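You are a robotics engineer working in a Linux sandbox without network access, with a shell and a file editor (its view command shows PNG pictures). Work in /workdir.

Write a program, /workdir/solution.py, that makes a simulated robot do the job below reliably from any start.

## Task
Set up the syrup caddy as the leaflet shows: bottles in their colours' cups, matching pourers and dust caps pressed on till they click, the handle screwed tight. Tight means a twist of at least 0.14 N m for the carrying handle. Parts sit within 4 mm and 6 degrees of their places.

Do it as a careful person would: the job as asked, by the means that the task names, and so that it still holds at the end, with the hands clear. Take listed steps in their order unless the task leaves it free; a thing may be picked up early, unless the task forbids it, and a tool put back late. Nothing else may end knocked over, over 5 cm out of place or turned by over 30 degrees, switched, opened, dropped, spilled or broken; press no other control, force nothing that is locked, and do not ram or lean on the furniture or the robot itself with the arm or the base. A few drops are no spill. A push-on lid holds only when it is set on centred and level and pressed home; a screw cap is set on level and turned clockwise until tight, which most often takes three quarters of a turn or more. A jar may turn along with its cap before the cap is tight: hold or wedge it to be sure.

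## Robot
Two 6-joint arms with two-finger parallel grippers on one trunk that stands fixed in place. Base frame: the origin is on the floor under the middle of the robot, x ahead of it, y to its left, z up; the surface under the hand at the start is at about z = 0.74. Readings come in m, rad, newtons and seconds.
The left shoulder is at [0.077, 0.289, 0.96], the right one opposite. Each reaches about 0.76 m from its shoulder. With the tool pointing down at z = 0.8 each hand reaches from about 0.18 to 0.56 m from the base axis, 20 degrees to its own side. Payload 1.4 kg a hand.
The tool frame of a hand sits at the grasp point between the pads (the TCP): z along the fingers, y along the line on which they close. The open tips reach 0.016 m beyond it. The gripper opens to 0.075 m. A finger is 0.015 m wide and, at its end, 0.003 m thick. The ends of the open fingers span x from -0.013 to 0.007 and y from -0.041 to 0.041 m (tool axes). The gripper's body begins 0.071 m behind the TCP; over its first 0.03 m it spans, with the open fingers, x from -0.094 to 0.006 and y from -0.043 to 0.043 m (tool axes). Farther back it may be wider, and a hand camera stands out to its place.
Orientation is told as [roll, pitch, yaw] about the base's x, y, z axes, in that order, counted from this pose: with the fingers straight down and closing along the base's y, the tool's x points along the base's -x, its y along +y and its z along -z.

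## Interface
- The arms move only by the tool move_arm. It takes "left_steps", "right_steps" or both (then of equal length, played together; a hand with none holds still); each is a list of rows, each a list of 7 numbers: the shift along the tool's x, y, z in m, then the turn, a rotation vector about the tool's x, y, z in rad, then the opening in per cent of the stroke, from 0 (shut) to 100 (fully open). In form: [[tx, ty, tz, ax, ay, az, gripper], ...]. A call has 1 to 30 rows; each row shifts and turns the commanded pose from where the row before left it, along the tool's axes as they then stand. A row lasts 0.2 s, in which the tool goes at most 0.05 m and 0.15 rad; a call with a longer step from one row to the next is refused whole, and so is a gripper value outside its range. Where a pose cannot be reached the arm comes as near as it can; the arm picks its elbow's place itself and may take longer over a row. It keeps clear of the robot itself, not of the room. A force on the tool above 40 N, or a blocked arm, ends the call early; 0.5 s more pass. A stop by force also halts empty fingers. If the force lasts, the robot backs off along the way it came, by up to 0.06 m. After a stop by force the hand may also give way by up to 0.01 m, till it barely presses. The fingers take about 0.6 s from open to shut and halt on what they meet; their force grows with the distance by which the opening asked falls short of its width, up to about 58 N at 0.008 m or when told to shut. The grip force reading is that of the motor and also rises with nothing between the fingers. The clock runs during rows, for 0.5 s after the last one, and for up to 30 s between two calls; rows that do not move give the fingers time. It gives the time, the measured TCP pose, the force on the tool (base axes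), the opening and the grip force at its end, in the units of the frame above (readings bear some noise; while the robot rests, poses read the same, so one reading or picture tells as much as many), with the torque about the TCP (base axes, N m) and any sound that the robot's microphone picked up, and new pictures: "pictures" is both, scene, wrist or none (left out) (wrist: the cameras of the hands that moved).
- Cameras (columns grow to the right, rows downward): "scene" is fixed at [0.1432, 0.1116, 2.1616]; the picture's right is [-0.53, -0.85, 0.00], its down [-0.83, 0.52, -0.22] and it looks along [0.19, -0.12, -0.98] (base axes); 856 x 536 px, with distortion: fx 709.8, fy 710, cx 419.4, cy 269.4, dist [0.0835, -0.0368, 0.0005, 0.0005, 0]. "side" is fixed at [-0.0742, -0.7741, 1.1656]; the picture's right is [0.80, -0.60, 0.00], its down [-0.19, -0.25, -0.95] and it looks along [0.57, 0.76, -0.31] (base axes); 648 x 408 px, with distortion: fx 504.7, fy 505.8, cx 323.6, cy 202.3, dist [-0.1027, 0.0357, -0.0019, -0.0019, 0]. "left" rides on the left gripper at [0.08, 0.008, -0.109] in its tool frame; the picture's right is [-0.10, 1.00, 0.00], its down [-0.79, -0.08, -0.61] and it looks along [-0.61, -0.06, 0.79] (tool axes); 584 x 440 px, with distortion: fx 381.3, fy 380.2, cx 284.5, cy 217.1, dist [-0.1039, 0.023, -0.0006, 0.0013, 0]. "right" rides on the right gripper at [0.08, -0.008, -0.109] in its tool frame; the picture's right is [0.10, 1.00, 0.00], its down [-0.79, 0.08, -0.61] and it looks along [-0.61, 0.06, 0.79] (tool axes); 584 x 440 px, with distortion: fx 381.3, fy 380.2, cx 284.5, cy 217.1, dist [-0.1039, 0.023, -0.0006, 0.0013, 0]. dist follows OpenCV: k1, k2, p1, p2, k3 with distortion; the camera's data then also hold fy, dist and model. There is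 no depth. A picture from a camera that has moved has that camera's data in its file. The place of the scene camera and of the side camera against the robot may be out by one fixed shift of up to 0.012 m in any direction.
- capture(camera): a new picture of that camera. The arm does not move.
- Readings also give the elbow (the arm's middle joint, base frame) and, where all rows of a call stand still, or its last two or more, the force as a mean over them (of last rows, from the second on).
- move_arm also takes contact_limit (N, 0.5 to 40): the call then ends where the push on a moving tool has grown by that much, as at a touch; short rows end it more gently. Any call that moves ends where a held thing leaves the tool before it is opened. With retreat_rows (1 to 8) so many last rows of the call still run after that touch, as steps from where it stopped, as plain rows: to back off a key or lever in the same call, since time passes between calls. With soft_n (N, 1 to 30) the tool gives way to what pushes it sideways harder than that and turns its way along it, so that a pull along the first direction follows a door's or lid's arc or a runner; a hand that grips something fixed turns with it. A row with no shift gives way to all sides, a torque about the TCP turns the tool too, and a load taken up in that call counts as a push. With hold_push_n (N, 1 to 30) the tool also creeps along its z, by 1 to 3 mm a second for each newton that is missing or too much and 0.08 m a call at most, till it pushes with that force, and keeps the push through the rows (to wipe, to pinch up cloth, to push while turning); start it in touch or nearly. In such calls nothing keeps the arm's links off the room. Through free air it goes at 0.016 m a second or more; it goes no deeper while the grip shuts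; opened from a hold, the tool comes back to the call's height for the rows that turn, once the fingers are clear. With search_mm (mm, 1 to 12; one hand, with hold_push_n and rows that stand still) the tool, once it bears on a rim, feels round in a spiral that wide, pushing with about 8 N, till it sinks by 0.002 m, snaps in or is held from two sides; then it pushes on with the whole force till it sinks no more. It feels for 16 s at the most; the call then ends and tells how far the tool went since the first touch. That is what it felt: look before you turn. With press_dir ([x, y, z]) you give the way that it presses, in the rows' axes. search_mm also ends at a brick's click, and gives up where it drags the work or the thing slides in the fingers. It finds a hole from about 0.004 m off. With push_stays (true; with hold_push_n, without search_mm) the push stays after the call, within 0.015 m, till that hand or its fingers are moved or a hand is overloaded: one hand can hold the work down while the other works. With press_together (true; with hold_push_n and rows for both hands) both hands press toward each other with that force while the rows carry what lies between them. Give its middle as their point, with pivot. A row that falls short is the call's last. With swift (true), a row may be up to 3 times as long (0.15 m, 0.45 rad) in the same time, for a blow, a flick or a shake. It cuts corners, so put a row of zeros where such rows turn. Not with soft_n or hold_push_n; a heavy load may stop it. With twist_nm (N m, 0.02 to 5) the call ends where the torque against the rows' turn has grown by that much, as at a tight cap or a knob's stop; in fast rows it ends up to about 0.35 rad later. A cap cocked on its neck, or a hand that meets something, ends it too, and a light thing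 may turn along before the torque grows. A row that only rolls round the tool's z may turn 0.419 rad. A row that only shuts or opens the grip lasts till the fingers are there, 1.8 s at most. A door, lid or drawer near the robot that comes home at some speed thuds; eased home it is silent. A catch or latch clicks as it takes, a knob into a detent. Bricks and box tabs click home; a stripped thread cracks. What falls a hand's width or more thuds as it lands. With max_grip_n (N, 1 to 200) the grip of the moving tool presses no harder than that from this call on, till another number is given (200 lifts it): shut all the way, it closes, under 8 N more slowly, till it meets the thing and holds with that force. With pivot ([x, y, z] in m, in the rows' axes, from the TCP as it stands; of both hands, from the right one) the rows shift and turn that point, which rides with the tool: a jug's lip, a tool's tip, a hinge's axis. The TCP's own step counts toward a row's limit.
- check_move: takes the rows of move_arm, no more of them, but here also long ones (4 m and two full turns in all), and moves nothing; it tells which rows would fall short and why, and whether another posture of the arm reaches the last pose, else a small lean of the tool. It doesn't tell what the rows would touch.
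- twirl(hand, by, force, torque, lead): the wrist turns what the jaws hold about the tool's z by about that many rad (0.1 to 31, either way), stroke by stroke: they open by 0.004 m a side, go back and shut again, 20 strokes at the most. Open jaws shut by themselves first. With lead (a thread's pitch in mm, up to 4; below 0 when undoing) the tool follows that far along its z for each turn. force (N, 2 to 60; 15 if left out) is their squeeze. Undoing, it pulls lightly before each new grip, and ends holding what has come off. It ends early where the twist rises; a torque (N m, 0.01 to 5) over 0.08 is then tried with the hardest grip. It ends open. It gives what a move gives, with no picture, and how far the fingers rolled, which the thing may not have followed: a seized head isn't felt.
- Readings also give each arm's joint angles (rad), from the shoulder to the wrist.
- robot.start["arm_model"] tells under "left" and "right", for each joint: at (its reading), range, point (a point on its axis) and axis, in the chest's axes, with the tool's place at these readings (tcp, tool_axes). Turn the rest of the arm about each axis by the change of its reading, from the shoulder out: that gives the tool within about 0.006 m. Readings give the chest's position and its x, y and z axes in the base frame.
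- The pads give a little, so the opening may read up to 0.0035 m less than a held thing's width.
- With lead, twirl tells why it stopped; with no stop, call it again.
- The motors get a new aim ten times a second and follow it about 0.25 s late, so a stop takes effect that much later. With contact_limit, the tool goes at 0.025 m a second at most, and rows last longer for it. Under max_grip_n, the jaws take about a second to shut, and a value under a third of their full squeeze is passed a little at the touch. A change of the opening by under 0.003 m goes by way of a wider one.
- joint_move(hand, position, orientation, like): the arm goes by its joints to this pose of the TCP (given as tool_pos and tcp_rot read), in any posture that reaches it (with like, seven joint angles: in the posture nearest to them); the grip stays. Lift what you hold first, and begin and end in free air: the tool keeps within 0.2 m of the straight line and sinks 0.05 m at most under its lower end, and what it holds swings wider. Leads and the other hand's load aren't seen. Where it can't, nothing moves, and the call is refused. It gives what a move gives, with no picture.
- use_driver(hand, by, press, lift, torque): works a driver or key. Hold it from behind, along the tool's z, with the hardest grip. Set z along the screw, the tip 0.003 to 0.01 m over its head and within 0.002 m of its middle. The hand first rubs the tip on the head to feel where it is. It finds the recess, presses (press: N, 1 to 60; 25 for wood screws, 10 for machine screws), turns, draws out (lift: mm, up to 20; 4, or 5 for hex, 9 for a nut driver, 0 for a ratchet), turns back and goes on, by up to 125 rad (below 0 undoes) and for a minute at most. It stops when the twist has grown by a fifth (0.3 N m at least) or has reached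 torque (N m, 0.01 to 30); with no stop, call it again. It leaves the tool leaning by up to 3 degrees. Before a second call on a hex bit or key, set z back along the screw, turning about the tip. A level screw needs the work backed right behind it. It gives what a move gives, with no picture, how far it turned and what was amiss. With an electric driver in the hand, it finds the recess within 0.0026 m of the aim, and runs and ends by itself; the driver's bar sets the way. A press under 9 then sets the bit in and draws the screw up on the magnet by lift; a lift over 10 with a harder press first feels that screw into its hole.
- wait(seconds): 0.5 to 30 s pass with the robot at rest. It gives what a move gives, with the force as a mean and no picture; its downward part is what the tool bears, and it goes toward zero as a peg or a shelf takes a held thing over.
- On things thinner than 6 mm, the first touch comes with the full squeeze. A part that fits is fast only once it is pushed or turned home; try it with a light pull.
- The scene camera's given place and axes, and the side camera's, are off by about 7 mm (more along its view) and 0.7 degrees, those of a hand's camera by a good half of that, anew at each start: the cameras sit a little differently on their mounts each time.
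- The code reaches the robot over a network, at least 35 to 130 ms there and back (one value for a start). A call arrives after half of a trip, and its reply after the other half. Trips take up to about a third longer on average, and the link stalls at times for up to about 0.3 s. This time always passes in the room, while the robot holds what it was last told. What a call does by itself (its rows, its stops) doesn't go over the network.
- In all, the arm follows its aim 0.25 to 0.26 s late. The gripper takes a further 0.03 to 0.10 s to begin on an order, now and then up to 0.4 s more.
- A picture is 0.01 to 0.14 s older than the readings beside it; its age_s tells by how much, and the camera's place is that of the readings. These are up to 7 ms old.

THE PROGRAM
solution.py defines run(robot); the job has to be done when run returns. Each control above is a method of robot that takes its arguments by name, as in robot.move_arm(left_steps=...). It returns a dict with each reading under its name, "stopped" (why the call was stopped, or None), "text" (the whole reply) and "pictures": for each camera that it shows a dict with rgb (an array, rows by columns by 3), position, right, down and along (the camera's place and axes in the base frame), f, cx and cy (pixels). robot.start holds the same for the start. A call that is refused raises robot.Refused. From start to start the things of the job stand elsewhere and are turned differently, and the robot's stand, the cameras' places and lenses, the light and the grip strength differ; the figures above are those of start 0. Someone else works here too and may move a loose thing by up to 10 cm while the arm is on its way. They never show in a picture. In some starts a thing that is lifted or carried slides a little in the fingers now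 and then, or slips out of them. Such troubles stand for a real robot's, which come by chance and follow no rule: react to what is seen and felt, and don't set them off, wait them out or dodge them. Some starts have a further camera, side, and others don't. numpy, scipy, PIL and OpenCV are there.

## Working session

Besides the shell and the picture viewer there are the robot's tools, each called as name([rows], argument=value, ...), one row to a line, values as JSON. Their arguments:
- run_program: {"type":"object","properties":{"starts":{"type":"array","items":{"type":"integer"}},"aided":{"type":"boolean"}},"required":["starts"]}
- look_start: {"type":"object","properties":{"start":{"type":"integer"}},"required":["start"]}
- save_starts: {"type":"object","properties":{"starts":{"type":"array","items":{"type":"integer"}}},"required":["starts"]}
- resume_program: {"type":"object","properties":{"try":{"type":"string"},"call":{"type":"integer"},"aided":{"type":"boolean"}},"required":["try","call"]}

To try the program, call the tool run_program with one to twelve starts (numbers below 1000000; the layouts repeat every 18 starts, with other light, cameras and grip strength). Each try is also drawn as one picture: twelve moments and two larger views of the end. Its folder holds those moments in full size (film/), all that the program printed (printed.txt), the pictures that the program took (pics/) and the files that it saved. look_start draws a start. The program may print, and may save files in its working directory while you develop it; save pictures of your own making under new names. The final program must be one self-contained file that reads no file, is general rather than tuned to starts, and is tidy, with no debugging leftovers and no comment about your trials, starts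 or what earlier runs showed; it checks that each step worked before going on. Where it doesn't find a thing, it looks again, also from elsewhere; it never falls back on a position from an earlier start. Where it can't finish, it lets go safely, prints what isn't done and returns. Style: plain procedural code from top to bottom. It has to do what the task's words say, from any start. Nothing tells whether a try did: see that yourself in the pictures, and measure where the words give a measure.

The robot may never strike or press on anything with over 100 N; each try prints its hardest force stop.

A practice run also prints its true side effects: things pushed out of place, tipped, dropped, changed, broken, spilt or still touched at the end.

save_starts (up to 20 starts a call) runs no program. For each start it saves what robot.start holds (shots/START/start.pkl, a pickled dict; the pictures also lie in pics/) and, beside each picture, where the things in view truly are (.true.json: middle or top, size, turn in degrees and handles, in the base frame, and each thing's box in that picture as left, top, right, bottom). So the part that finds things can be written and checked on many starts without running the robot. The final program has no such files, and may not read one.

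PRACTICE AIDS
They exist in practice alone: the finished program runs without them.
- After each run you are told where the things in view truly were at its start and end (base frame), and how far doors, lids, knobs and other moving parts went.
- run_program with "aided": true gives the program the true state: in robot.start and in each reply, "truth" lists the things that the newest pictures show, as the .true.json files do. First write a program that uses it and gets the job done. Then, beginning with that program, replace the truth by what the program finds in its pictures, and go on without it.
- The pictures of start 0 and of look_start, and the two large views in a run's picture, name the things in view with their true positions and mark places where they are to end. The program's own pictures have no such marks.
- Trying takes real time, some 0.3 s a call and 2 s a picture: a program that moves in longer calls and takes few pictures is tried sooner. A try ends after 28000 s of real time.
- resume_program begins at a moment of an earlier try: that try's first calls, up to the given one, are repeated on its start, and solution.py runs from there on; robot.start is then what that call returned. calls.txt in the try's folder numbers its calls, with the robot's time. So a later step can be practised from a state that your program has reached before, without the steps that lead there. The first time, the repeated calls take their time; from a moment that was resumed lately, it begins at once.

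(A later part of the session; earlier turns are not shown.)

```bash
cd /workdir && cat src/d_skills.py
```

```text
# ---------------------------------------------------------------- looking

def take_view(robot, camera):
    """A new picture, taken after the arms have come to rest."""
    take_readings(robot.wait(seconds=0.5))
    return make_view(camera, robot.capture(camera=camera)["pictures"][camera])


def shows(support, name, if_hidden=False):
    """Whether a thing, with all that rides on it, was seen where it should be."""
    shares = [support[rider] for rider in riders(name) if rider in support]
    return np.mean(shares) > 0.2 if shares else if_hidden


def confirm(view, name):
    """Refines the filter with a view. Tells whether a thing was in sight; if so, it must be near its place."""
    for doubt in (4, 12, 0):
        support = match(view)
        vs_truth(name)  # dbg
        if shows(support, name, if_hidden=True):
            return shows(support, name)
        loosen(lineage(name)[-1], spread_of(doubt, 0, 0, doubt / 2), frame(place_of(name)))
    raise Trouble(f"the {name} is not where it was")


def look(robot, camera, name):
    return confirm(take_view(robot, camera), name)


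def lookout(hand, place, yaw, lean, back, height):
    """A pose from which a hand's camera sees a place on the table."""
    return drawn_in(hand, tool_pose(place - back * heading(yaw) + height * UP, yaw, lean))


def overviews(robot):
    """Views over the table: from above with the arms out of the way, then from one hand after the other."""
    for hand in HANDS:
        park(robot, hand)
    yield take_view(robot, "scene")
    for hand, side in HANDS.items():
        for yaw in (0, -35 * DEG * side):
            travel(robot, hand, tool_pose([0.28, 0.27 * side, 1.0], yaw, 15 * DEG))
            yield take_view(robot, hand)
        yield take_view(robot, "scene")
        park(robot, hand)


def survey(robot):
    """Finds all that stands on the table, wherever it is now."""
    missing = [name for name in ["caddy", "rack"] + [colour + " bottle" for colour in COLOURS]
               if name not in NODE or NODE[name]["parent"] is None and not NODE[name].get("fallen")]
    for view in overviews(robot):
        found = [name for name in missing if find(view, name)]
        support = match(view)
        missing = [name for name in missing if name not in found or not shows(support, name, if_hidden=True)]
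        if not missing:
            return
    raise Trouble("can't find the " + " and the ".join(missing))


def inspect(robot, hand, name, place):
    """Looks at a place from several sides. Tells whether two looks in a row showed a fallen part."""
    points, seen = hull(hand, STROKE), 0
    for swing in (0, 30, -30, 0):
        if not seen:
            add_node(name, None, on_floor(place), spread_of(20))
        yaw = bearing_of(hand, place) + swing * DEG * HANDS[hand]
        for height in np.arange(0.06, 0.25, 0.02):
            pose = lookout(hand, place, yaw, 15 * DEG, 0.75 * height - 0.03, height)
            if reachable(hand, pose) and clearance(carry(pose, points), obstacles(hand)) > 25 * MM:
                travel(robot, hand, pose)
                view = take_view(robot, hand)
                if not seen:
                    find_resting(view, name, place)
                seen = seen + 1 if match(view).get(name, 0) > 0.45 else 0
                vs_truth(name)  # dbg
                break
        if seen == 2:
            return True
    return False


def find_fallen(robot, name):
    """Finds where and how a part that slipped out has come to rest."""
    fell = pose_of(name)
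    places = patches(next(overviews(robot)), name, fell[:3, 3])
    places = [place for place in places if np.linalg.norm(place - fell[:3, 3]) < 0.3]
    note("patches", np.round(places[:4], 3).tolist(), "fell", fell[:3, 3].round(3))  # dbg
    if not any(inspect(robot, hand_for(name), name, place) for place in places[:1] + [fell[:3, 3]] + places[1:3]):
        add_node(name, None, fell, spread_of(20))
        raise Trouble(f"can't find the {name}")


def calibrate(robot, hand):
    """Finds how far an arm's readings are off and how its camera sits."""
    park(robot, "left")
    caddy, views = place_of("caddy"), [make_view(hand, robot.start["pictures"][hand]), take_view(robot, hand)]
    for swing, lean, back, height in ((15, 15, 0.13, 0.17), (-20, 25, 0.12, 0.16)):
        yaw = bearing_of(hand, caddy) + swing * DEG * HANDS[hand]
        travel(robot, hand, lookout(hand, caddy, yaw, lean * DEG, back, height))
        views.append(take_view(robot, hand))
        confirm(views[-1], "caddy")
    match_fingertips(views, hand)


# ---------------------------------------------------------------- taking

# The point between the pads at which parts are held, in tool axes.
PAD = np.array([3, 0, 11]) * MM
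# How each part is gripped: the pads' height on it, the openings that hold it and that clear it (mm), the force (N).
GRIPS = {"cup": (11, (48, 57), 75, 30), "bottle": (58, (38, 55), 64, 200), "pourer": (39, (3, 27), 32, 200),
         "cap": (11, (10, 29), 34, 200), "handle": (188, (28, 37), 54, 200)}


def hand_for(name):
    return "left" if NODE[name]["kind"] == "bottle" else "right"


def grip_point(name, pose):
    return carry(pose, GRIPS[NODE[name]["kind"]][0] * MM * UP)


def grip_pose(name, pose, yaw, lean, offset=np.eye(4)):
    return tool_pose(grip_point(name, pose), yaw, lean) @ offset @ frame(-PAD)


def view_cost(hand, tool, around):
    """How much room it is worth that obstacles stand between a hand's camera and its pads."""
    line_of_sight = np.linspace(NODE[hand + " camera"]["pose"][:3, 3], PAD, 15)
    return np.clip(3 * MM - 0.3 * clearance(carry(tool, line_of_sight), around), 0, 6 * MM)


def best_yaw(hand, name, lean, pose, rise, parent):
    """How good the best way is to hold a part with this lean at a pose on some parent, and its yaw.

    Room around the hand counts most, then a free view of the part and a straight wrist.
    """
    points, around = hull(hand, GRIPS[NODE[name]["kind"]][2] * MM), obstacles(hand, [name] + lineage(parent))
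    best = (-np.inf, None)
    for swing in sorted(np.arange(-60, 61, 6) * DEG, key=abs):
        yaw = bearing_of(hand, pose[:3, 3]) + swing
        tool, cost = grip_pose(name, pose, yaw, lean), 6 * MM * abs(swing)
        if best[0] >= ROOM - cost:
            break
        if can_rise(hand, tool, rise):
            cost += view_cost(hand, tool, around)
            best = max(best, (min(clearance(carry(tool, points), around), ROOM) - cost, yaw), key=lambda pair: pair[0])
    return best


def choose_lean(hand, name, stops):
    """How good the best lean is for all (pose, rise, parent) stops of a part, that lean and the first yaw."""
    best = (-np.inf, None, None)
    for lean in np.arange(30 if name == "handle" else 20, 51, 5) * DEG:
        cost = 12 * MM * (lean - 20 * DEG)
        if best[0] < ROOM - cost:
            scores, yaws = zip(*[best_yaw(hand, name, lean, *stop) for stop in stops])
            best = max(best, (min(scores) - cost, lean, yaws[0]), key=lambda choice: choice[0])
    note("lean", name, None if best[1] is None else (round(best[1] / DEG), round(best[2] / DEG), round(best[0] * 1e3)))  # dbg
    return best


def choose_grip(hand, name, stops):
    """The yaw and the lean to grip a part with."""
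    score, lean, yaw = choose_lean(hand, name, stops)
    if score < -6 * MM:
        raise Trouble(f"there is no room to grip the {name}")
    return yaw, lean


def centre_in_fingers(hand, name):
    """Tells the filter that the part's axis runs midway between the pads."""
    point, across = grip_point(name, pose_of(name)), pose_of(hand)[:3, 1]
    rates = np.r_[across, np.cross(point, across)] @ (motion_of(name) - motion_of(hand))
    tell([rates], [across @ (place_of(hand) - point)], 0.5 * MM)


def loosen_in_fingers(hand, name, swivel):
    """Allows for a held part having crept between the pads, and swivelled by some angle."""
    loosen(name, np.array([0.7 * MM, 0, 0.7 * MM, 0, swivel, 0]), pose_of(hand) @ frame(PAD))


def grips(hand, name):
    least, most = GRIPS[NODE[name]["kind"]][1]
    return least < ARM[hand]["opening"] / MM < most


def close_on(robot, hand, name, *grip):
    settle(robot, hand, grip_pose(name, pose_of(name), *grip), PAD, 1 * MM)
    set_grip(robot, hand, 0, GRIPS[NODE[name]["kind"]][3])
    note("gripped", name, ARM[hand]["opening"], (gap(grip_pose(name, pose_of(name), *grip), pose_of(hand)) * 1e3).round(1))  # dbg
    if not grips(hand, name):
        raise Trouble(f"the fingers missed the {name}")


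def seize(robot, hand, name, *grip):
    """Goes to a part in stages, making sure after each that it is still there, and grips it."""
    def short_of_it(back, up):
        return short_of(hand, grip_pose(name, pose_of(name), *grip), back, up)

    def check(leeway):
        before = grip_point(name, inverse(pose_of(hand)) @ pose_of(name))
        shown = look(robot, hand, name)
        note("jump", name, round(leeway * 1e3), round(np.linalg.norm(grip_point(name, inverse(pose_of(hand)) @ pose_of(name)) - before) * 1e3, 1))  # dbg
        if np.linalg.norm(grip_point(name, inverse(pose_of(hand)) @ pose_of(name)) - before) > leeway:
            raise Trouble(f"the {name} has been moved")
        return shown

    ARM[hand]["grip"] = GRIPS[NODE[name]["kind"]][2] * MM
    travel(robot, hand, short_of_it(50, 30))
    loosen(lineage(name)[-1], spread_of(3), frame(place_of(name)))
    seen = [check(25 * MM)]
    for stage in ([(50, 30), (20, 21)], [(20, 21), (0, 15), (0, 2)]):
        move(robot, hand, [short_of_it(*stop) for stop in stage], 5 * MM, contact_limit=20)
        seen.append(check(10 * MM))
    if not any(seen):
        raise Trouble(f"the {name} is hidden from the hand's camera")
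    close_on(robot, hand, name, *grip)


def lift(robot, hand, name, height):
    """Raises the gripped part straight up, and sees how it sits in the fingers."""
    attach(name, hand)
    start = pose_of(hand)
    for rise in np.linspace(0, height, 2 + int(height / (20 * MM)))[1:]:
        shift(robot, hand, gap(pose_of(hand), raised(start, rise)))
    askew = abs(NODE[name]["pose"][1, 2]) / DEG
    loosen(name, spread_of(1, 0.7, max(2, askew)), frame(grip_point(name, pose_of(name)), pose_of(name)[:3, :3]))
    centre_in_fingers(hand, name)
    sight(robot, hand, name, [hand])


def take(robot, hand, name, *stop):
    """Lifts a standing part off its place, held in a way that suits its next stop."""
    node, height = NODE[name], 95 * MM if name == "handle" else 30 * MM
    grip = choose_grip(hand, name, [(pose_of(name), height + 10 * MM, node["parent"]), stop])
    # A part that is missed twice in a row counts as fallen, so that it is searched for.
    node.update(home=(node["parent"], node["pose"]), fallen=node.get("missed") and name != "handle", missed=True)
    seize(robot, hand, name, *grip)
    node.update(home=(node["parent"], node["pose"]), fallen=False, missed=False)
    lift(robot, hand, name, height)


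def sight(robot, hand, name, cameras, empty=None):
    """Sees how a part sits in the fingers now. Gives the best support that each thing had."""
    if not grips(hand, name):
        raise Trouble(f"the {name} slipped out of the fingers")
    loosen_in_fingers(hand, name, (0.2 if name == "handle" else 1) * DEG)
    support = {}
    for camera in cameras:
        view = take_view(robot, camera)
        if camera == hand:
            find_slide(view, name)
        for seen, share in match(view).items():
            support[seen] = max(share, support.get(seen, 0))
        if name == "handle" and match_rod(view, None if camera == hand else empty):
            support[name] = 1
    vs_truth(name)  # dbg
    note("   in hand", (carry(inverse(pose_of(hand)), grip_point(name, pose_of(name))) * 1e3).round(1), round(np.arctan2(NODE[name]["pose"][0, 2], -NODE[name]["pose"][2, 2]) / DEG, 1))  # dbg
    if not shows(support, name) or np.linalg.norm(grip_point(name, NODE[name]["pose"]) - PAD) > 20 * MM:
        raise Trouble(f"the {name} has shifted in the fingers")
    return support


def sight_over_caddy(robot, hand, name, cameras, empty=None):
    if not shows(sight(robot, hand, name, cameras, empty), "caddy"):
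        raise Trouble("the caddy is not where it was")


# ---------------------------------------------------------------- setting in

# Each part's seat: what it sits on, its height there and how far above that they first meet (mm), the push (N).
SEATS = {"bottle": ("cup", 0, 22, 4), "pourer": ("bottle", 102.2, 20, 14), "cap": ("pourer", 51.4, 19, 14),
         "handle": ("caddy", 24.1, 11.5, 4)}


def base_of(name):
    return f"{NODE[name]['colour']} {SEATS[NODE[name]['kind']][0]}".strip()


def seat_of(name):
    return pose_of(base_of(name)) @ frame(SEATS[NODE[name]["kind"]][1] * MM * UP)


def off_seat(name):
    """A part's pose as seen from its seat."""
    return inverse(seat_of(name)) @ pose_of(name)


def holding_pose(hand, name, target, yaw):
    """The tool's pose that puts the held part at a target, with the fingers pointing along a yaw."""
    part, tool = pose_of(name), pose_of(hand)
    axes = turn(np.cross(part[:3, 2], target[:3, 2])) @ tool[:3, :3]
    axes = turn(target[:3, 2] * (yaw + np.pi / 2 - np.arctan2(axes[1, 1], axes[0, 1]))) @ axes
    return frame(target[:3, 3], axes) @ frame(-NODE[name]["pose"][:3, 3])


def yaw_for(hand, name, *stop):
    """The best yaw to bring a held part down at a stop."""
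    lean = np.arctan2(-NODE[name]["pose"][0, 2], -NODE[name]["pose"][2, 2])
    score, yaw = best_yaw(hand, name, lean, *stop)
    if score < -6 * MM:
        raise Trouble(f"there is no room to set the {name} down")
    return yaw


def give(hand, point, force):
    """How far the command must lie from the tool for a point of it to push with a force."""
    moves = forward(hand, ARM[hand]["joints"])[1]
    return moves @ (moves.T @ np.r_[force, np.cross(point - place_of(hand), force)] / JOINT_STIFFNESS)


def lower(robot, hand, name, seat, yaw, most):
    """Lowers the held part along a seat's axis till it clicks or bears with some force. Tells whether it clicked.

    Far above the seat it pushes only lightly, since there it can only have met a rim.
    """
    arm, axis, tip = ARM[hand], seat[:3, 2], frame(NODE[name]["pose"][:3, 3])
    free, push = [arm["force"] @ axis], 0
    for _ in range(100 if name == "handle" else 45):
        height = carry(inverse(seat), place_of(name))[2]
        if push > (most if height < 7 * MM else min(most, 6)) or height < -7 * MM:
            break
        miss = gap(pose_of(hand) @ tip, holding_pose(hand, name, seat @ frame(height * UP), yaw) @ tip)
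        if push > 2.5:
            text = shift(robot, hand, 0.4 * miss + give(hand, place_of(name), -2 * axis))
        else:
            down = (2.5 if height > 7 * MM and name != "handle" else 1.2) * MM * axis
            text = shift(robot, hand, 0.5 * miss - np.r_[down, 0, 0, 0], place_of(name))
        push = arm["force"] @ axis - np.median(free)
< truncated lines 333-437 >
...eturn np.arctan2(pose[1, 2], pose[0, 2]), 60 * DEG - tilt(pose)


def room_to_fit(name, pose, parent):
    """How good the best grip is that takes a standing part from a pose to its seat."""
    stops = [(pose, 40 * MM, parent), (seat_of(name), 47 * MM, base_of(name))]
    return choose_lean(hand_for(name), name, stops)[0]


def is_handy(hand, name, pose, parent, play=0.0):
    """Whether a part can be taken from a pose in the way that fitting it needs, with some play in its yaw."""
    if not lies(pose):
        return room_to_fit(name, pose, parent) > -4 * MM
    yaw, lean = righting_grip(pose)
    points, around = hull(hand, GRIPS[NODE[name]["kind"]][2] * MM), obstacles(hand, [name])
    return all(can_rise(hand, tool, 70 * MM) and clearance(carry(tool, points), around) > -2 * MM
               for tool in (grip_pose(name, pose, yaw + angle, lean) for angle in {-play, 0, play}))


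def awkward_grip(hand, name):
    """The roomiest of many grips on a part that is hemmed in or far off, or None. It may be a little askew."""
    pose, kind, chance = pose_of(name), NODE[name]["kind"], np.random.default_rng()
    points, around, best = hull(hand, GRIPS[kind][2] * MM), obstacles(hand, [name]), (-np.inf, None)
    sides = np.arange(0, 360, 10 if tilt(pose) < 20 * DEG else 90 if kind == "cap" and lies(pose) else 180) * DEG
    for _ in range(3000):
        askew = chance.uniform(-1, 1, 4) * chance.uniform() ** 0.3
        grip = (righting_grip(pose)[0] + chance.choice(sides) + 20 * DEG * askew[0], chance.uniform(-15, 60) * DEG,
                frame(np.r_[0.6 * LYING[kind][1] * MM * askew[1:3], 0], turn([20 * DEG * askew[3], 0, 0])))
        tool = grip_pose(name, pose, *grip)
        room = min(clearance(carry(tool, points), around + [(kind, inverse(pose))]), 4 * MM)
        score = room - view_cost(hand, tool, around) / 2 - MM * (askew @ askew + abs(grip[1] - 15 * DEG))
        if room > -1.5 * MM and score > best[0] and can_rise(hand, tool, 35 * MM):
            stages = [short_of(hand, tool, *stop) for stop in ((20, 21), (50, 30))]
            if all(reachable(hand, stage) and clearance(carry(stage, points), around) > 2 * MM for stage in stages):
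                best = (score, grip)
    note("awkward", name, best[1] and (round(best[0] * 1e3, 1), round((best[1][0] - righting_grip(pose)[0]) / DEG), round(best[1][1] / DEG), (gap(np.eye(4), best[1][2]) * [1e3, 1e3, 0, 57, 0, 0]).round()))  # dbg
    return best[1]


def laying_pose(hand, name):
    """The tool's pose that lays the held part on a free place, handy or else turned as far that way as it goes."""
    tool, held, around, points = pose_of(hand), NODE[name]["pose"], obstacles(hand), loaded_hull(hand, STROKE)
    height, choices = TABLE + tool[2, 3] - carry(tool, loaded_hull(hand, ARM[hand]["opening"]))[:, 2].min(), []
    for place in [np.array([x, y * HANDS[hand], height]) for y in (0.18, 0.26, 0.34, 0.4) for x in (0.33, 0.36)]:
        for angle in np.arange(-120, 121, 15) * DEG:
            goal = frame(place, turn(angle * UP) @ tool[:3, :3])
            if can_rise(hand, goal, 40 * MM) and clearance(carry(raised(goal, 25 * MM), points), around) > 15 * MM:
                outward = (goal @ held)[:3, 2] @ heading(bearing_of(hand, place))
                choices.append((0.2 * abs(angle) - outward + (np.linalg.norm(place - tool[:3, 3]) < 25 * MM), goal))
    if not choices:
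        raise Trouble(f"there is no free place for the {name}")
    goals = [goal for _, goal in sorted(choices, key=lambda choice: choice[0])]
    return next((goal for goal in goals if is_handy(hand, name, goal @ held, None, 12 * DEG)), goals[0])


def lay_out(robot, hand, name):
    """Moves a part, as it stands or lies, to where it is easier to take."""
    grip = awkward_grip(hand, name)
    if grip is None:
        raise Trouble(f"there is no room to grip the {name} where it fell")
    seize(robot, hand, name, *grip)
    attach(name, hand)
    try:
        goal = laying_pose(hand, name)
        note("lay out", goal[:3, 3].round(3), round(gap(pose_of(hand), goal)[5] / DEG))  # dbg
        move(robot, hand, [short_of(hand, pose_of(hand), 0, 30)], 5 * MM)
        travel(robot, hand, raised(goal, 30 * MM))
        move(robot, hand, [raised(goal, 2 * MM)], 5 * MM, contact_limit=20)
    finally:
        let_go(robot, hand, name, None)
    back_off(robot, hand)
    if not inspect(robot, hand, name, grip_point(name, pose_of(name))):
        raise Trouble(f"the {name} has rolled away")


def retrieve(robot, hand, name):
    """Makes a fallen part handy. One that lies is picked up and righted, and a bottle is then stood on the table."""
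    for _ in range(4):
        if is_handy(hand, name, pose_of(name), NODE[name]["parent"]):
            break
        lay_out(robot, hand, name)
    else:
        raise Trouble(f"the {name} won't lie handy")
    if lies(pose_of(name)):
        seize(robot, hand, name, *righting_grip(pose_of(name)))
        lift(robot, hand, name, 50 * MM)
        park(robot, hand)
        if hand == "left":
            far_out = ARM[hand]["points"][0] + 0.47 * heading(15 * DEG)
            put_down(robot, hand, name, None, free_place(name, place_of("caddy"), far_out))


# ---------------------------------------------------------------- bringing the caddy within both arms' reach

def distance_to_line(place, start, end):
    way = end - start
    return np.linalg.norm(start + way * np.clip((place - start) @ way / max(way @ way, 1e-9), 0, 1) - place)


def loose_bottles():
    return [name for name in things() if NODE[name]["kind"] == "bottle" and NODE[name]["parent"] is None]


def work_spot():
    """The place nearest to the middle of both arms' reach to which the caddy can slide past the rack."""
    middle = np.r_[np.mean([arm["points"][0, :2] for arm in ARM.values()], 0) + [0.345, 0], TABLE]
    rim, rack = np.array(circle(CADDY_RADIUS, 48, 20 * MM * UP)), [("rack", inverse(pose_of("rack")))]
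    wanted = min(15 * MM, clearance(place_of("caddy") + rim, rack) - 2 * MM)
    spots = [middle + [x, y, 0] for x in np.arange(-0.02, 0.1, 0.01) for y in np.arange(-0.1, 0.14, 0.01)]
    for spot in sorted(spots, key=lambda spot: np.linalg.norm(spot - middle)):
        if all(clearance(place + rim, rack) >= wanted for place in np.linspace(place_of("caddy"), spot, 12)):
            return spot
    raise Trouble("the rack is in the caddy's way")


def free_place(name, spot, near):
    """A pose on the table for a bottle, near a place but clear of the others and of the caddy's way to a spot."""
    shoulder = ARM["left"]["points"][0] * [1, 1, 0] + TABLE * UP
    places = [shoulder + reach * heading(angle * DEG)
              for reach in (0.33, 0.37, 0.41, 0.45) for angle in range(-24, 25, 4)]
    places = [place for place in places if distance_to_line(place, place_of("caddy"), spot) > CADDY_RADIUS + 70 * MM
              and all(np.linalg.norm(place - place_of(other)) > 90 * MM for other in loose_bottles() if other != name)]
    if not places:
        raise Trouble(f"there is no free place for the {name}")
    return frame(min(places, key=lambda place: np.linalg.norm(place - near)))


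def bring_caddy(robot):
    """Slides the caddy to the work spot by its leading cup."""
    spot = work_spot()
    for name in riders("left") + loose_bottles():
        room = min(CADDY_RADIUS + 37 * MM, np.linalg.norm(place_of(name) - place_of("caddy")) - 2 * MM)
        if not riders("left") and distance_to_line(place_of(name), place_of("caddy"), spot) < room:
            park(robot, "right")
            take(robot, "left", name, free_place(name, spot, place_of(name)), 30 * MM, None)
        if riders("left"):
            put_down(robot, "left", name, None, free_place(name, spot, place_of(name)))
    park(robot, "left")
    if np.linalg.norm(spot - place_of("caddy")) > 15 * MM:
        cup = max((colour + " cup" for colour in COLOURS), key=lambda name: place_of(name) @ (spot - place_of("caddy")))
        seize(robot, "right", cup, *choose_grip("right", cup, [(pose_of(cup), 20 * MM, "caddy")]))
        start, goal = place_of("right"), pose_of("right")
        for pose in between(goal, frame(spot - place_of("caddy")) @ goal, 5 * MM):
            goal = pose if reachable("right", pose) else goal
        move(robot, "right", [goal], 8 * MM)
        command(robot, "right", [ARM["right"]["read"]])
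        NODE["caddy"]["pose"] = frame((place_of("right") - start) * [1, 1, 0]) @ pose_of("caddy")
        set_grip(robot, "right", STROKE)
        move(robot, "right", [short_of("right", pose_of("right"), *stop) for stop in ((0, 30), (10, 80))])
        survey(robot)
        note("caddy off spot", ((place_of("caddy") - spot) * 1e3).round(1))  # dbg
        if np.linalg.norm(spot - place_of("caddy")) > 20 * MM:
            raise Trouble("the caddy did not come along")
    park(robot, "right")


def fit_next_bottle(robot):
    """Fits the bottle in hand, or else, of those that there is room to fit, the one with the farthest cup."""
    def merit(name):
        if NODE[name].get("fallen"):
            room = ROOM if awkward_grip("left", name) else -np.inf
        else:
            room = min(6 * MM, room_to_fit(name, pose_of(name), None))
        return room, np.linalg.norm(place_of(base_of(name)) - ARM["left"]["points"][0])

    waiting = [colour + " bottle" for colour in COLOURS if not is_done(colour + " bottle")]
    fit(robot, riders("left")[0] if riders("left") else max(waiting, key=merit))


# ---------------------------------------------------------------- the handle

# How far a stroke swings the hand to either side of the arm's direction.
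SWING = 48 * DEG
WATCH_YAW = -35 * DEG


def insert_handle(robot):
    """Sets the handle's stud into the nut, watched by the left camera through a gap between two bottles.

    The hand swings round on the way down, so that this camera sees the rod's slant from two sides.
    """
    name, hand, caddy = "handle", "right", place_of("caddy")
    depth, bearing = SEATS[name][2] * MM, bearing_of(hand, caddy)
    gaps = [np.arctan2(*(place_of(colour + " cup") - caddy)[1::-1]) for colour in COLOURS]
    watch(robot, min(gaps, key=lambda yaw: abs(yaw - WATCH_YAW)), 25 * DEG, 0.17, 0.10)
    empty = take_view(robot, "left")
    match(empty)
    if name not in riders(hand):
        take(robot, hand, name, seat_of(name), 100 * MM, "caddy")
    for _ in range(4):
        travel(robot, hand, over_seat(hand, name, 30 * MM, bearing))
        loosen_in_fingers(hand, name, 1 * DEG)
        sight_over_caddy(robot, hand, name, [hand, "left"], empty)
        yaws = [bearing] + [yaw for yaw in bearing + np.linspace(0, SWING, 7)
                            if reachable(hand, over_seat(hand, name, 40 * MM, yaw))]
        move(robot, hand, [over_seat(hand, name, 18 * MM, yaw) for yaw in yaws])
        set_in(robot, hand, name, yaws[-1], [hand, "left"], empty)
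        note("RESULT stud", (off_seat(name)[:3, 3] * 1e3).round(1))  # dbg
        if 0 < off_seat(name)[2, 3] < depth - 3.5 * MM:
            return
        move(robot, hand, [raised(pose_of(hand), depth + 20 * MM - off_seat(name)[2, 3])], 5 * MM)
    raise Trouble("the handle's stud won't go into the nut")


def twist(robot, torques):
    """Turns the held handle clockwise for one stroke, upright and pushed down lightly. Tells whether it is tight.

    Tight is a torque well above those read so far, which are kept in a list.
    """
    name, hand, arm = "handle", "right", ARM["right"]
    yaw = np.arctan2(-pose_of(hand)[0, 1], pose_of(hand)[1, 1])
    upright = raised(seat_of(name), off_seat(name)[2, 3])
    goals = [holding_pose(hand, name, raised(upright, -PITCH * angle / (2 * np.pi)), yaw - angle)
             for angle in np.arange(0, yaw - bearing_of(hand, place_of(name)) + SWING + 4 * DEG, 8 * DEG)]
    bias = gap(aim_for(hand, goals[0]), arm["aim"])
    for goal in goals[1:]:
        if not reachable(hand, raised(goal, 5 * MM)):
            break
        bias += give(hand, carry(goal, PAD), (arm["force"] - 2.5 * UP) * [0.15, 0.15, 0.3])
        command(robot, hand, [nudged(aim_for(hand, goal), bias)], 30 * MM)
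        note("turn", len(torques) * 8, (carry(inverse(seat_of("handle")), grip_point("handle", pose_of("handle"))) * 1e3 - [0, 0, 188]).round(1), "tilt %.1f" % (tilt(pose_of("handle")) / DEG), arm["force"], arm["torque"], "lag %.0f" % (gap(arm["read"], arm["aim"])[5] * 1e3), arm["opening"])  # dbg
        torques.append(arm["torque"][2])
        if torques[-1] > np.median(torques + [0]) + 0.35:
            unwind = 0.8 * gap(arm["aim"], arm["read"])[5]
            shift(robot, hand, np.r_[0, 0, 0, unwind * UP], place_of(name))
            return True
    return False


def holds_a_pull(robot, hand, name):
    """Whether the held part resists a light pull rather than coming up with the hand."""
    start = place_of(hand)[2]
    for _ in range(40):
        shift(robot, hand, give(hand, place_of(name), 1.5 * UP))
        note("pull", round((place_of(hand)[2] - start) * 1e3, 1), ARM[hand]["force"])  # dbg
        if ARM[hand]["force"][2] < -8 or place_of(hand)[2] - start > 10 * MM:
            break
    return ARM[hand]["force"][2] < -8


def screw_handle(robot):
    """Sets the handle in and turns it, stroke by stroke, till two strokes in a row find it tight."""
    name, hand, torques, tight = "handle", "right", NODE["handle"].setdefault("torques", []), 0
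    if NODE[name]["parent"] != "caddy":
        insert_handle(robot)
        checkpoint("in nut")  # dbg
        park(robot, "left")
        try:
            twist(robot, torques)
        finally:
            if not holds_a_pull(robot, hand, name):
                raise Trouble("the handle's thread has not caught")
            let_go(robot, hand, name, "caddy")
    for _ in range(30):
        add_node(name, "caddy", frame((SEATS[name][1] + 3) * MM * UP), spread_of(0.1, 2.5, 0.5))
        bearing = bearing_of(hand, place_of("caddy"))
        for lean in np.arange(30, 46, 5) * DEG:
            if reachable(hand, raised(grip_pose(name, pose_of(name), bearing + SWING, lean), 30 * MM)):
                break
        poses = [grip_pose(name, pose_of(name), bearing + swing, lean) for swing in np.linspace(-SWING / 2, SWING, 4)]
        if np.linalg.norm(place_of(hand) - poses[0][:3, 3]) > 25 * MM:
            travel(robot, hand, raised(poses[0] @ frame(-50 * MM * UP), 10 * MM))
        move(robot, hand, poses, 35 * MM)
        loosen("caddy", spread_of(1.5, 0, 0, 1.5))
        look(robot, hand, "caddy")
        note("STROKE", _, round(lean / DEG), round(off_seat(name)[2, 3] * 1e3, 1), round(tilt(pose_of(name)) / DEG, 1))  # dbg
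        close_on(robot, hand, name, bearing + SWING, lean)
        attach(name, hand)
        try:
            tight = tight + 1 if twist(robot, torques) else 0
        finally:
            let_go(robot, hand, name, "caddy")
        if tight == 2:
            finish(name)
            return back_off(robot, hand)
    raise Trouble("the handle won't get tight")
```

```bash
cd /workdir && cat src/e_job.py
```

```text
# ---------------------------------------------------------------- the job

def check_load(robot, hand, name):
    """Keeps a part that is still held well, puts one back that has shifted, and notes one that is gone."""
    if grips(hand, name):
        move(robot, hand, [short_of(hand, pose_of(hand), 0, 30)], 5 * MM)
        try:
            sight(robot, hand, name, [hand])
        except Trouble:
            if name != "handle":
                put_down(robot, hand, name, *NODE[name]["home"])
    elif name == "handle":
        add_node(name, *NODE[name]["home"], spread_of(1, 1, 1))
    else:
        add_node(name, None, on_floor(place_of(name)), spread_of(20))
        NODE[name]["fallen"] = True


def free_hands(robot):
    """Frees the hands of all that they don't hold well, and raises them."""
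    take_readings(robot.wait(seconds=1))
    for hand, arm in ARM.items():
        for name in riders(hand):
            check_load(robot, hand, name)
        if arm["grip"] == 0 and not riders(hand):
            set_grip(robot, hand, min(STROKE, arm["opening"] + 35 * MM))
            move(robot, hand, [short_of(hand, pose_of(hand), 0, 30)], 5 * MM)
        if place_of(hand)[2] < TABLE + 0.14:
            travel(robot, hand, drawn_in(hand, raised(pose_of(hand), TABLE + 0.16 - place_of(hand)[2])))


def recover(robot):
    """Frees the hands and looks the table over anew."""
    free_hands(robot)
    survey(robot)
    for name in things():
        if NODE[name].get("fallen") and NODE[name]["parent"] not in HANDS and not is_done(name):
            find_fallen(robot, name)


def persist(robot, step, *details):
    """Does a step, and where it goes wrong tries it again."""
    checkpoint(f"{step.__name__} {details}")  # dbg
    for attempt in range(7):
        try:
            if attempt:
                recover(robot)
            return step(robot, *details)
        except (Trouble, robot.Refused) as trouble:
            print("Setback:", trouble)
            note("TROUBLE", trouble); robot.capture(camera="scene")  # dbg
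    raise Trouble("too many setbacks")


def set_up_caddy(robot):
    if "caddy" not in NODE:  # dbg
     persist(robot, survey)
     for hand in HANDS:
        persist(robot, calibrate, hand)
     persist(robot, survey)
    if not any(is_done(name) for name in NODE):  # dbg
     persist(robot, bring_caddy)
    while not all(is_done(colour + " bottle") for colour in COLOURS):
        persist(robot, fit_next_bottle)
    shoulder = ARM["right"]["points"][0]
    farthest_first = sorted(COLOURS, key=lambda colour: -np.linalg.norm(place_of(colour + " cup") - shoulder))
    for kind in ("pourer", "cap"):
        for colour in farthest_first:
            if is_done(f"{colour} {kind}"): continue  # dbg
            persist(robot, fit, f"{colour} {kind}")
    persist(robot, screw_handle)


def clear_away(robot):
    """Puts back what the hands still hold, and draws them clear."""
    free_hands(robot)
    for hand in HANDS:
        for name in riders(hand):
            put_down(robot, hand, name, *NODE[name]["home"])
        park(robot, hand)


def run(robot):
    begin(robot.start)
    try:
        set_up_caddy(robot)
    except Trouble as trouble:
        print("Giving up:", trouble)
    try:
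        persist(robot, clear_away)
    except Trouble:
        print("The hands are not drawn clear.")
    parts = [f"{colour} {kind}" for kind in ("bottle", "pourer", "cap") for colour in COLOURS] + ["handle"]
    undone = [name for name in parts if not is_done(name)]
    print("Not fitted: " + ", ".join(undone) if undone else "The caddy is set up.")
```

```bash
cd /workdir && sed -n 328,442p src/d_skills.py
```

```text
            text = shift(robot, hand, 0.4 * miss + give(hand, place_of(name), -2 * axis))
        else:
            down = (2.5 if height > 7 * MM and name != "handle" else 1.2) * MM * axis
            text = shift(robot, hand, 0.5 * miss - np.r_[down, 0, 0, 0], place_of(name))
        push = arm["force"] @ axis - np.median(free)
        if push < 2.5 and height > 4 * MM:
            free.append(arm["force"] @ axis)
        note("  lower", (carry(inverse(seat), place_of(name)) * 1e3).round(1), "tilt %.1f push %.1f" % (tilt(pose_of(name)) / DEG, push), "F", arm["force"].round(1), "lag", (gap(arm["read"], arm["aim"]) * 1e3).round(1), arm["opening"])  # dbg
        if "snap" in text:
            return True
    return False


def over_seat(hand, name, height, yaw):
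    """The tool's pose that holds a part at some height above where it first meets its seat."""
    return holding_pose(hand, name, raised(seat_of(name), SEATS[NODE[name]["kind"]][2] * MM + height), yaw)


def set_in(robot, hand, name, yaw, cameras, empty=None):
    """Lines the held part up over its seat by sight and lowers it. Tells whether it clicked."""
    sight_over_caddy(robot, hand, name, cameras, empty)
    shift(robot, hand, gap(pose_of(hand), over_seat(hand, name, (8 if name == "handle" else 6) * MM, yaw)))
    sight_over_caddy(robot, hand, name, cameras, empty)
    settle(robot, hand, over_seat(hand, name, 3 * MM, yaw), NODE[name]["pose"][:3, 3], 0.7 * MM)
    return lower(robot, hand, name, seat_of(name), yaw, SEATS[NODE[name]["kind"]][3])


def back_off(robot, hand):
    move(robot, hand, [short_of(hand, pose_of(hand), *stop) for stop in ((0, 15), (40, 30))])


def let_go(robot, hand, name, parent):
    """Takes the push off a part and opens the fingers."""
    shift(robot, hand, give(hand, place_of(name), 0.8 * ARM[hand]["force"] * UP))
    attach(name, parent)
    set_grip(robot, hand, GRIPS[NODE[name]["kind"]][2] * MM)
    loosen(name, spread_of(1, 1, 1.5))


def put_down(robot, hand, name, parent, pose):
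    """Sets the held part down at a pose on the table or on another thing."""
    rise = 95 * MM if name == "handle" else 25 * MM
    yaw = yaw_for(hand, name, pose_of(parent) @ pose, rise + 5 * MM, parent)
    travel(robot, hand, holding_pose(hand, name, raised(pose_of(parent) @ pose, rise), yaw))
    match(take_view(robot, hand))
    lower(robot, hand, name, pose_of(parent) @ pose, yaw, 4)
    let_go(robot, hand, name, parent)
    back_off(robot, hand)
    look(robot, hand, name)


def watch(robot, yaw, lean, back, height):
    """Holds the left hand's camera beside the caddy, as a second eye for the right hand."""
    goal = lookout("left", place_of("caddy"), yaw, lean, back, height)
    if len(between(pose_of("left"), goal, 12 * MM)) > 1:
        ARM["left"]["grip"] = STROKE
        travel(robot, "left", goal)


def fit(robot, name):
    """Sets a bottle in its cup, or presses a pourer or a dust cap on."""
    kind, base = NODE[name]["kind"], base_of(name)
    hand, cameras = hand_for(name), ["left"] if kind == "bottle" else ["right", "left"]
    depth = SEATS[kind][2] * MM
    if name not in riders(hand) and NODE[name].get("fallen"):
        retrieve(robot, hand, name)
    if hand == "right":
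        watch(robot, -55 * DEG, 30 * DEG, 0.19, 0.15)
    if name not in riders(hand):
        take(robot, hand, name, seat_of(name), depth + 25 * MM, base)
    yaw = yaw_for(hand, name, seat_of(name), depth + 20 * MM, base)
    travel(robot, hand, over_seat(hand, name, 16 * MM, yaw))
    for _ in range(3):
        clicked = set_in(robot, hand, name, yaw, cameras)
        if clicked or kind == "bottle" and off_seat(name)[2, 3] < 6 * MM:
            break
        move(robot, hand, [raised(pose_of(hand), depth + 12 * MM - off_seat(name)[2, 3])], 5 * MM)
    else:
        raise Trouble(f"the {name} won't go home")
    let_go(robot, hand, name, base)
    back_off(robot, hand)
    seen = [shows(match(take_view(robot, camera)), name) for camera in cameras]
    vs_truth(name)  # dbg
    note("RESULT", name, seen, (off_seat(name)[:3, 3] * 1e3).round(1), round(tilt(off_seat(name)) / DEG, 1))  # dbg
    if not any(seen) or np.linalg.norm(off_seat(name)[:3, 3]) > 4 * MM or tilt(off_seat(name)) > 6 * DEG:
        raise Trouble(f"the {name} doesn't sit right")
    finish(name)


def finish(name):
    """Notes a part as done. A bottle has some play in its cup; the other parts have none."""
    play = off_seat(name)[:3, 3] * [1, 1, 0] if NODE[name]["kind"] == "bottle" else np.zeros(3)
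    pose = frame(play + SEATS[NODE[name]["kind"]][1] * MM * UP)
    add_node(name, base_of(name), pose, spread_of(0.6 if play.any() else 0.2, 0.3, 0.2))
    NODE[name]["done"] = True


def is_done(name):
    return name in NODE and "done" in NODE[name]


# ---------------------------------------------------------------- taking a part that fell

def lies(pose):
    return tilt(pose) > 45 * DEG


def righting_grip(pose):
    """The yaw and the lean that hold a lying part at the slant at which it can be set upright."""
    return np.arctan2(pose[1, 2], pose[0, 2]), 60 * DEG - tilt(pose)


def room_to_fit(name, pose, parent):
    """How good the best grip is that takes a standing part from a pose to its seat."""
    stops = [(pose, 40 * MM, parent), (seat_of(name), 47 * MM, base_of(name))]
```

```bash
cd /workdir && sed -n 1,300p src/b_vision.py
```

```text
# ---------------------------------------------------------------- pictures

def camera_pose(picture):
    return frame(picture["position"], squared([picture["right"], picture["down"], picture["along"]]))


def make_view(camera, picture):
    """A picture with its colour cast taken out, and its lens."""
    rgb = picture["rgb"].astype(np.float32)
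    some = rgb[::4, ::4].reshape(-1, 3)
    top = some.max(1)
    grey = some[(top > np.median(top)) & (top < 250) & (some.min(1) > 0.65 * top)]
    if len(grey) > 50:
        rgb /= np.median(grey / grey.mean(1, keepdims=True), 0)
    return {"camera": camera + " camera", "rgb": rgb, "maps": {},
            "hsv": cv2.cvtColor(cv2.GaussianBlur(rgb, (0, 0), 0.7), cv2.COLOR_RGB2HSV),
            "focal": np.array([picture["f"], picture.get("fy", picture["f"])]),
            "middle": np.array([picture["cx"], picture["cy"]]),
            "lens": np.array(picture.get("dist", np.zeros(5)), float)}


def paint_map(view, paint):
    """For each pixel, from 0 to 1, how much it looks like this paint."""
    if paint not in view["maps"]:
        low, high, least = PAINTS[paint]
        hue, saturation, value = cv2.split(view["hsv"])
        inside = (high - low) / 2 - abs((hue - (high + low) / 2 + 180) % 360 - 180)
        if paint == "knob":
            inside = np.minimum(inside, 30 * (0.6 - value / np.percentile(value, 80)))
        view["maps"][paint] = (np.clip(0.5 + inside / 6, 0, 1) * np.clip(0.5 + (saturation - least) / 0.2, 0, 1)
                               * np.clip((value * saturation - 4) / 8, 0, 1)).astype(np.float32)
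    return view["maps"][paint]


def project(view, points):
    seen = carry(inverse(pose_of(view["camera"])), points)
    depth = np.maximum(seen[..., 2], 0.01)
    x, y = seen[..., 0] / depth, seen[..., 1] / depth
    k1, k2, p1, p2, k3 = view["lens"]
    r = np.minimum(x * x + y * y, 1.5)
    k = 1 + r * (k1 + r * (k2 + r * k3)) + 2 * np.clip(p1 * y + p2 * x, -0.1, 0.1)
    return np.stack([x * k + p2 * r, y * k + p1 * r], -1) * view["focal"] + view["middle"]


def pixel_rates(view, points):
    """For each point, the 2 x 3 change of its pixel with its place."""
    steps = project(view, points[:, None] + 0.01 * MM * np.eye(3)) - project(view, points)[:, None]
    return steps.transpose(0, 2, 1) / (0.01 * MM)


def sample(image, pixels):
    """The image's values at a table (rows by columns by 2) of pixels; zero outside of it."""
    pixels = np.clip(pixels, -10, 5000).astype(np.float32)
    return cv2.remap(image, pixels[..., 0], pixels[..., 1], cv2.INTER_LINEAR)


def hand_pieces(hand, opening):
    """The hand as convex pieces of eight corners each, in tool axes."""
    def box(xs, ys, zs):
        return np.array([[x, y, z] for z in zs for y in ys for x in xs]) * MM

    pieces = []
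    for side in (-1, 1):
        inner = side * opening / MM / 2
        sections = [box([front, 7], [inner, inner + side * thick], [z]) for z, front, thick in FINGER]
        pieces += [np.vstack(pair) for pair in zip(sections, sections[1:])]
    half = max(43, opening / MM / 2 + 26)
    pieces += [box([-94, 8], [-half, half], [-75, -64]), box([-94, 8], [-43, 43], [-98, -75]),
               box([-76, -12], [-31, 31], [-230, -98])]
    lens = NODE[hand + " camera"]["pose"][:3, 3]
    return pieces + [box([-95, 0], [-6, 6], [-20, 0]) + lens, box([-12, 22], [-14, 14], [-24, 12]) + lens]


def open_sight(view):
    """1 where neither the robot nor the picture's border is in the way."""
    height, width = view["rgb"].shape[:2]
    free = np.zeros((height, width), np.uint8)
    free[2:-2, 2:-2] = 1
    eye = inverse(pose_of(view["camera"]))
    for hand, arm in ARM.items():
        pieces = [carry(pose_of(hand), piece) for piece in hand_pieces(hand, arm["opening"])]
        if view["camera"] == hand + " camera":
            pieces = pieces[:-2]
        for piece in pieces:
            if carry(eye, piece)[:, 2].max() > 0.02:
                corners = np.clip(project(view, piece), -9000, 9000).round().astype(np.int32)
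                cv2.fillConvexPoly(free, cv2.convexHull(corners), 0)
    return cv2.erode(free, np.ones((5, 5), np.uint8)).astype(np.float32)


# ---------------------------------------------------------------- outlines

def profile_edges(profile, eye, spacing):
    """Where a turned profile shows an edge from the eye's place.

    Gives runs of radius, height, angle, the edge's direction (out, up, round), the direction
    away from its paint (out, up) and that paint.
    """
    corners = np.array([point[:2] for point in profile]) * MM
    paints = [None] + [point[2] for point in profile[:-1]] + [None]
    along = np.vstack([[0, 0], unit(np.diff(corners, axis=0)), [0, 0]])
    away, bearing = np.hypot(eye[0], eye[1]), np.arctan2(eye[1], eye[0])
    runs = []
    for k, (radius, height) in enumerate(corners):
        (out0, up0), (out1, up1) = along[k], along[k + 1]
        if radius > 0:
            angles = np.linspace(-np.pi, np.pi, int(max(10, 2 * np.pi * radius / spacing)), endpoint=False)
            before = up0 * (away * np.cos(angles) - radius) - out0 * (eye[2] - height) > 0
            after = up1 * (away * np.cos(angles) - radius) - out1 * (eye[2] - height) > 0
            bulges = out0 * up1 - up0 * out1 >= 0
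            for mine, other, side in ((before, after, 0), (after, before, 1)):
                paint = paints[k + side]
                border = paint != "plain" and paints[k + 1 - side] == "plain"
                shown = angles[mine & np.where(other, border, bulges)] + bearing
                runs.append((radius, height, shown, (0, 0, 1), along[k + side] * (1 - 2 * side), paint))
        if up1 > 0.2:
            grazing = (radius + out1 * (eye[2] - height) / up1) / max(away, MM)
            count = int(np.linalg.norm(corners[k + 1] - corners[k]) / spacing)
            if abs(grazing) < 1 and count:
                line = corners[k] + np.outer((np.arange(count) + 0.5) / count, corners[k + 1] - corners[k])
                for side in (-1, 1):
                    shown = np.full(count, bearing + side * np.arccos(grazing))
                    runs.append((line[:, 0], line[:, 1], shown, (out1, up1, 0), (up1, -out1), paints[k + 1]))
    return [edge for edge in runs if len(edge[2]) and edge[5] not in (None, "glass")]


def blocked(profile, eye, points):
    """Which points a turned profile hides from the eye, all in the profile's own frame."""
    corners = np.array([point[:2] for point in profile]) * MM
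    rays = points - eye
    a, b, c = (rays[:, :2] ** 2).sum(1), rays[:, :2] @ eye[:2], eye[:2] @ eye[:2]
    near = np.flatnonzero(c - b * b / np.maximum(a, 1e-12) < corners[:, 0].max() ** 2)
    a, b, rise = a[near, None], b[near, None], rays[near, 2:]
    (radius, height), (out, up) = corners[:-1].T, np.diff(corners, axis=0).T
    wide = up * radius + out * (eye[2] - height)
    qa, qb, qc = up ** 2 * a - (out * rise) ** 2 + 1e-30, up ** 2 * b - wide * out * rise, up ** 2 * c - wide ** 2
    square = qb * qb - qa * qc
    end = 1 - MM / np.linalg.norm(rays[near], axis=1, keepdims=True)
    hidden = np.zeros(len(points), bool)
    for sign in (-1, 1):
        t = np.clip((-qb + sign * np.sqrt(np.maximum(square, 0))) / qa, -1, 2)
        wider, higher = np.sqrt(np.maximum(a * t * t + 2 * b * t + c, 0)) - radius, eye[2] + t * rise - height
        share, aside = np.array([wider * out + higher * up, wider * up - higher * out]) / (out ** 2 + up ** 2)
        hidden[near] |= ((abs(aside) < 1e-3) & (t > 0) & (t < end) & (share >= 0) & (share <= 1)).any(1)
    return hidden


def in_sight(view, points, owners):
    """Which points of some things are in the picture with nothing in front of them."""
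    camera, free, owners = pose_of(view["camera"]), open_sight(view), np.broadcast_to(owners, len(points))
    cell = np.clip(project(view, points).round().astype(int), 0, np.array(free.shape[::-1]) - 1)
    shown = (free[cell[:, 1], cell[:, 0]] > 0) & ((points - camera[:3, 3]) @ camera[:3, 2] > 0.04)
    for name in things():
        back = inverse(pose_of(name))
        for profile in SHAPES[NODE[name]["kind"]]:
            tried = shown & ((owners != name) | (profile[0][2] != "glass"))
            shown[tried] = ~blocked(profile, carry(back, camera[:3, 3]), carry(back, points[tried]))
        if NODE[name]["parent"] in ("rack", "sleeve"):
            shown &= (owners != name) | (points[:, 2] > TABLE + RACK_SIZE[2] - MM)
    return shown


def outlines(view, names=None):
    """The edge points of the things that should show in a view, as a table of columns."""
    camera = pose_of(view["camera"])
    parts = [(np.zeros((0, 3)),) * 3 + (np.zeros(0, str),) * 2]
    for name in names or things():
        pose, node = pose_of(name), NODE[name]
        if node["kind"] == "bottle" and view["camera"] == "scene camera":
            continue  # From that far its bands run together.
        eye = carry(inverse(pose), camera[:3, 3])
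        for profile in SHAPES[node["kind"]]:
            distance = np.linalg.norm(eye - UP * np.clip(eye[2], 0, profile[-1][1] * MM))
            spacing = 4 * distance / view["focal"][0]
            for radius, height, angles, along, away, paint in profile_edges(profile, eye, spacing):
                out = np.c_[np.cos(angles), np.sin(angles)] @ pose[:3, :2].T
                about = np.c_[-np.sin(angles), np.cos(angles)] @ pose[:3, :2].T
                axis = pose[:3, 2]
                parts.append((pose[:3, 3] + (out.T * radius).T + np.outer(height, axis),
                              along[0] * out + along[1] * axis + along[2] * about, away[0] * out + away[1] * axis,
                              np.full(len(out), paint.replace("own", node["colour"])), np.full(len(out), name)))
    point, along, away, paint, owner = (np.concatenate(column) for column in zip(*parts))
    shown = in_sight(view, point, owner)
    rates = pixel_rates(view, point[shown])
    normal = unit(np.einsum("nij,nj->ni", rates, along[shown])) @ [[0, 1], [-1, 0]]
    normal *= np.sign(np.einsum("ni,nij,nj->n", normal, rates, away[shown]))[:, None]
    pull = np.einsum("ni,nij->nj", normal, rates)
    return {"pixel": project(view, point[shown]), "normal": normal, "paint": paint[shown], "owner": owner[shown],
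            "point": point[shown], "rate": np.hstack([pull, np.cross(point[shown], pull)]),
            "coloured": np.isin(paint[shown], list(PAINTS))}


def find_edges(view, edges, reach):
    """How far along its normal each edge point's match lies, and whether it has one."""
    steps = np.arange(-reach - 4, reach + 4.1, 0.5)
    lines = edges["pixel"][:, None] + edges["normal"][:, None] * steps[:, None]
    change = 2 * np.linalg.norm(gaussian_filter1d(sample(view["rgb"], lines), 1.2, axis=1, order=1), axis=2)
    strength = change / 20
    for paint in set(edges["paint"]) & set(PAINTS):
        mine = edges["paint"] == paint
        strength[mine] = -7.5 * gaussian_filter1d(sample(paint_map(view, paint), lines[mine]), 3, axis=1, order=1)
    each = np.arange(len(lines))
    rough = np.argmax(strength * np.exp(-0.5 * (steps / reach) ** 2) * (abs(steps) <= reach), 1)
    best = np.argmax(change * np.exp(-0.5 * ((steps - steps[rough, None]) / 2) ** 4), 1).clip(1, len(steps) - 2)
    low, peak, high = (change[each, best + k] for k in (-1, 0, 1))
    fine = np.clip(0.25 * (low - high) / np.minimum(low - 2 * peak + high, -1e-6), -0.5, 0.5)
    return steps[best] + fine, strength[each, rough] > 0.35


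def find_shift(view, edges, chosen, spread):
    """The shift in the picture that best lays some coloured outlines on their paints."""
    stride = max(2.0, spread / 8)
    steps = np.arange(-np.ceil(3 * spread / stride), np.ceil(3 * spread / stride) + 1) * stride
    shifts = np.stack(np.meshgrid(steps, steps), -1).reshape(-1, 1, 2)
    chosen = np.flatnonzero(chosen)
    chosen, score = chosen[::1 + len(chosen) // 400], 0
    for paint in set(edges["paint"][chosen]):
        mine = chosen[edges["paint"][chosen] == paint]
        soft = cv2.GaussianBlur(paint_map(view, paint), (0, 0), stride)
        for side in (-1, 1):
            probes = edges["pixel"][mine] + side * 1.5 * stride * edges["normal"][mine]
            score = score - side * sample(soft, probes + shifts).sum(1) / len(chosen)
    return shifts[np.argmax(score - 0.01 * (shifts[:, 0] ** 2).sum(1) / spread ** 2), 0]


def evidence(view, edges, misses, weights):
    """What the edges' misses tell about the filter's error terms.

    Each thing's outline may be a little shifted or swollen as a whole without that counting.
    """
    size, camera = len(FILTER["cov"]), motion_of(view["camera"])
    information, pull = np.zeros((size, size)), np.zeros(size)
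    for name in set(edges["owner"][weights > 0]):
        mine = edges["owner"] == name
        table = np.c_[edges["rate"][mine], misses[mine], edges["normal"][mine], np.ones(mine.sum())]
        sums = table.T @ (table * weights[mine, None])
        sums = sums[:7, :7] - sums[:7, 7:] @ np.linalg.solve(sums[7:, 7:] + np.eye(3) / 0.35 ** 2, sums[7:, :7])
        moves = motion_of(name) - camera
        information += moves.T @ sums[:6, :6] @ moves
        pull += moves.T @ sums[:6, 6]
    return information, pull


def pixel_spread(view, edges, cov):
    """How unsure each edge point's place in the picture is."""
    spread, camera = np.zeros(len(edges["owner"])), motion_of(view["camera"])
    for name in set(edges["owner"]):
        mine, moves = edges["owner"] == name, motion_of(name) - camera
        spread[mine] = np.sqrt(abs((edges["rate"][mine] @ (moves @ cov @ moves.T) * edges["rate"][mine]).sum(1)))
    return spread


def match(view):
    """Refines the filter with a view. Gives, for each thing in sight, the share of its outline found."""
    done, cov, support = np.zeros(len(FILTER["cov"])), FILTER["cov"], {}
    for together in (True, False):
        edges = outlines(view)
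        spread = pixel_spread(view, edges, cov)
        bearer = {name: [link for link in lineage(name) if link not in ARM][-1] for name in things()}
        held = np.array([lineage(name)[-1] in ARM for name in edges["owner"]], bool)
        groups = held if together else np.array([bearer[name] for name in edges["owner"]])
        misses, weights = np.zeros(len(spread)), np.zeros(len(spread))
        for group in set(groups[edges["coloured"]]):
            mine = (groups == group) & edges["coloured"]
            doubt = np.percentile(spread[mine], 50 if together else 90)
            if mine.sum() > 10 and (doubt > 3 or done.any()):
                misses[mine] = edges["normal"][mine] @ find_shift(view, edges, mine, np.clip(doubt, 3, 45))
                weights[mine] = 1 / mine.sum() / (9 if together else 2)
        if weights.any():
            done, cov = weigh_in(*evidence(view, edges, misses, weights), done)
    for reach in (9, 6, 4, 2.5, 2.5):
        edges = outlines(view)
        if not len(edges["owner"]):
            break
        misses, found = find_edges(view, edges, reach)
        found &= edges["coloured"] | (reach < 5)
        weights = found / (1 + (3 * misses / reach) ** 2) / (reach / 2.5) ** 2
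        refracted = np.char.endswith(edges["paint"], "syrup")
        weights[refracted | (edges["paint"] == "knob")] *= 0.03
        support = {}
        for name in set(edges["owner"]):
            mine = edges["owner"] == name
            told = mine & edges["coloured"] & ~refracted
            told = told if told.sum() >= 8 else mine
            if told.sum() >= 8:
                support[name] = np.mean((found & (abs(misses) < 0.6 * reach))[told])
            if support.get(name, 0) < 0.3 and reach < 5:
                weights[mine] = 0
        done, cov = weigh_in(*evidence(view, edges, misses, weights), done)
    FILTER["cov"] = cov
    return support


def find_slide(view, name):
    """Moves a held part down its axis to where the edges across that axis fit best."""
    held, slides, scores = NODE[name]["pose"], np.arange(-3, 38, 1.5) * MM, []
    for slide in slides:
        NODE[name]["pose"] = held @ frame(-slide * UP)
```

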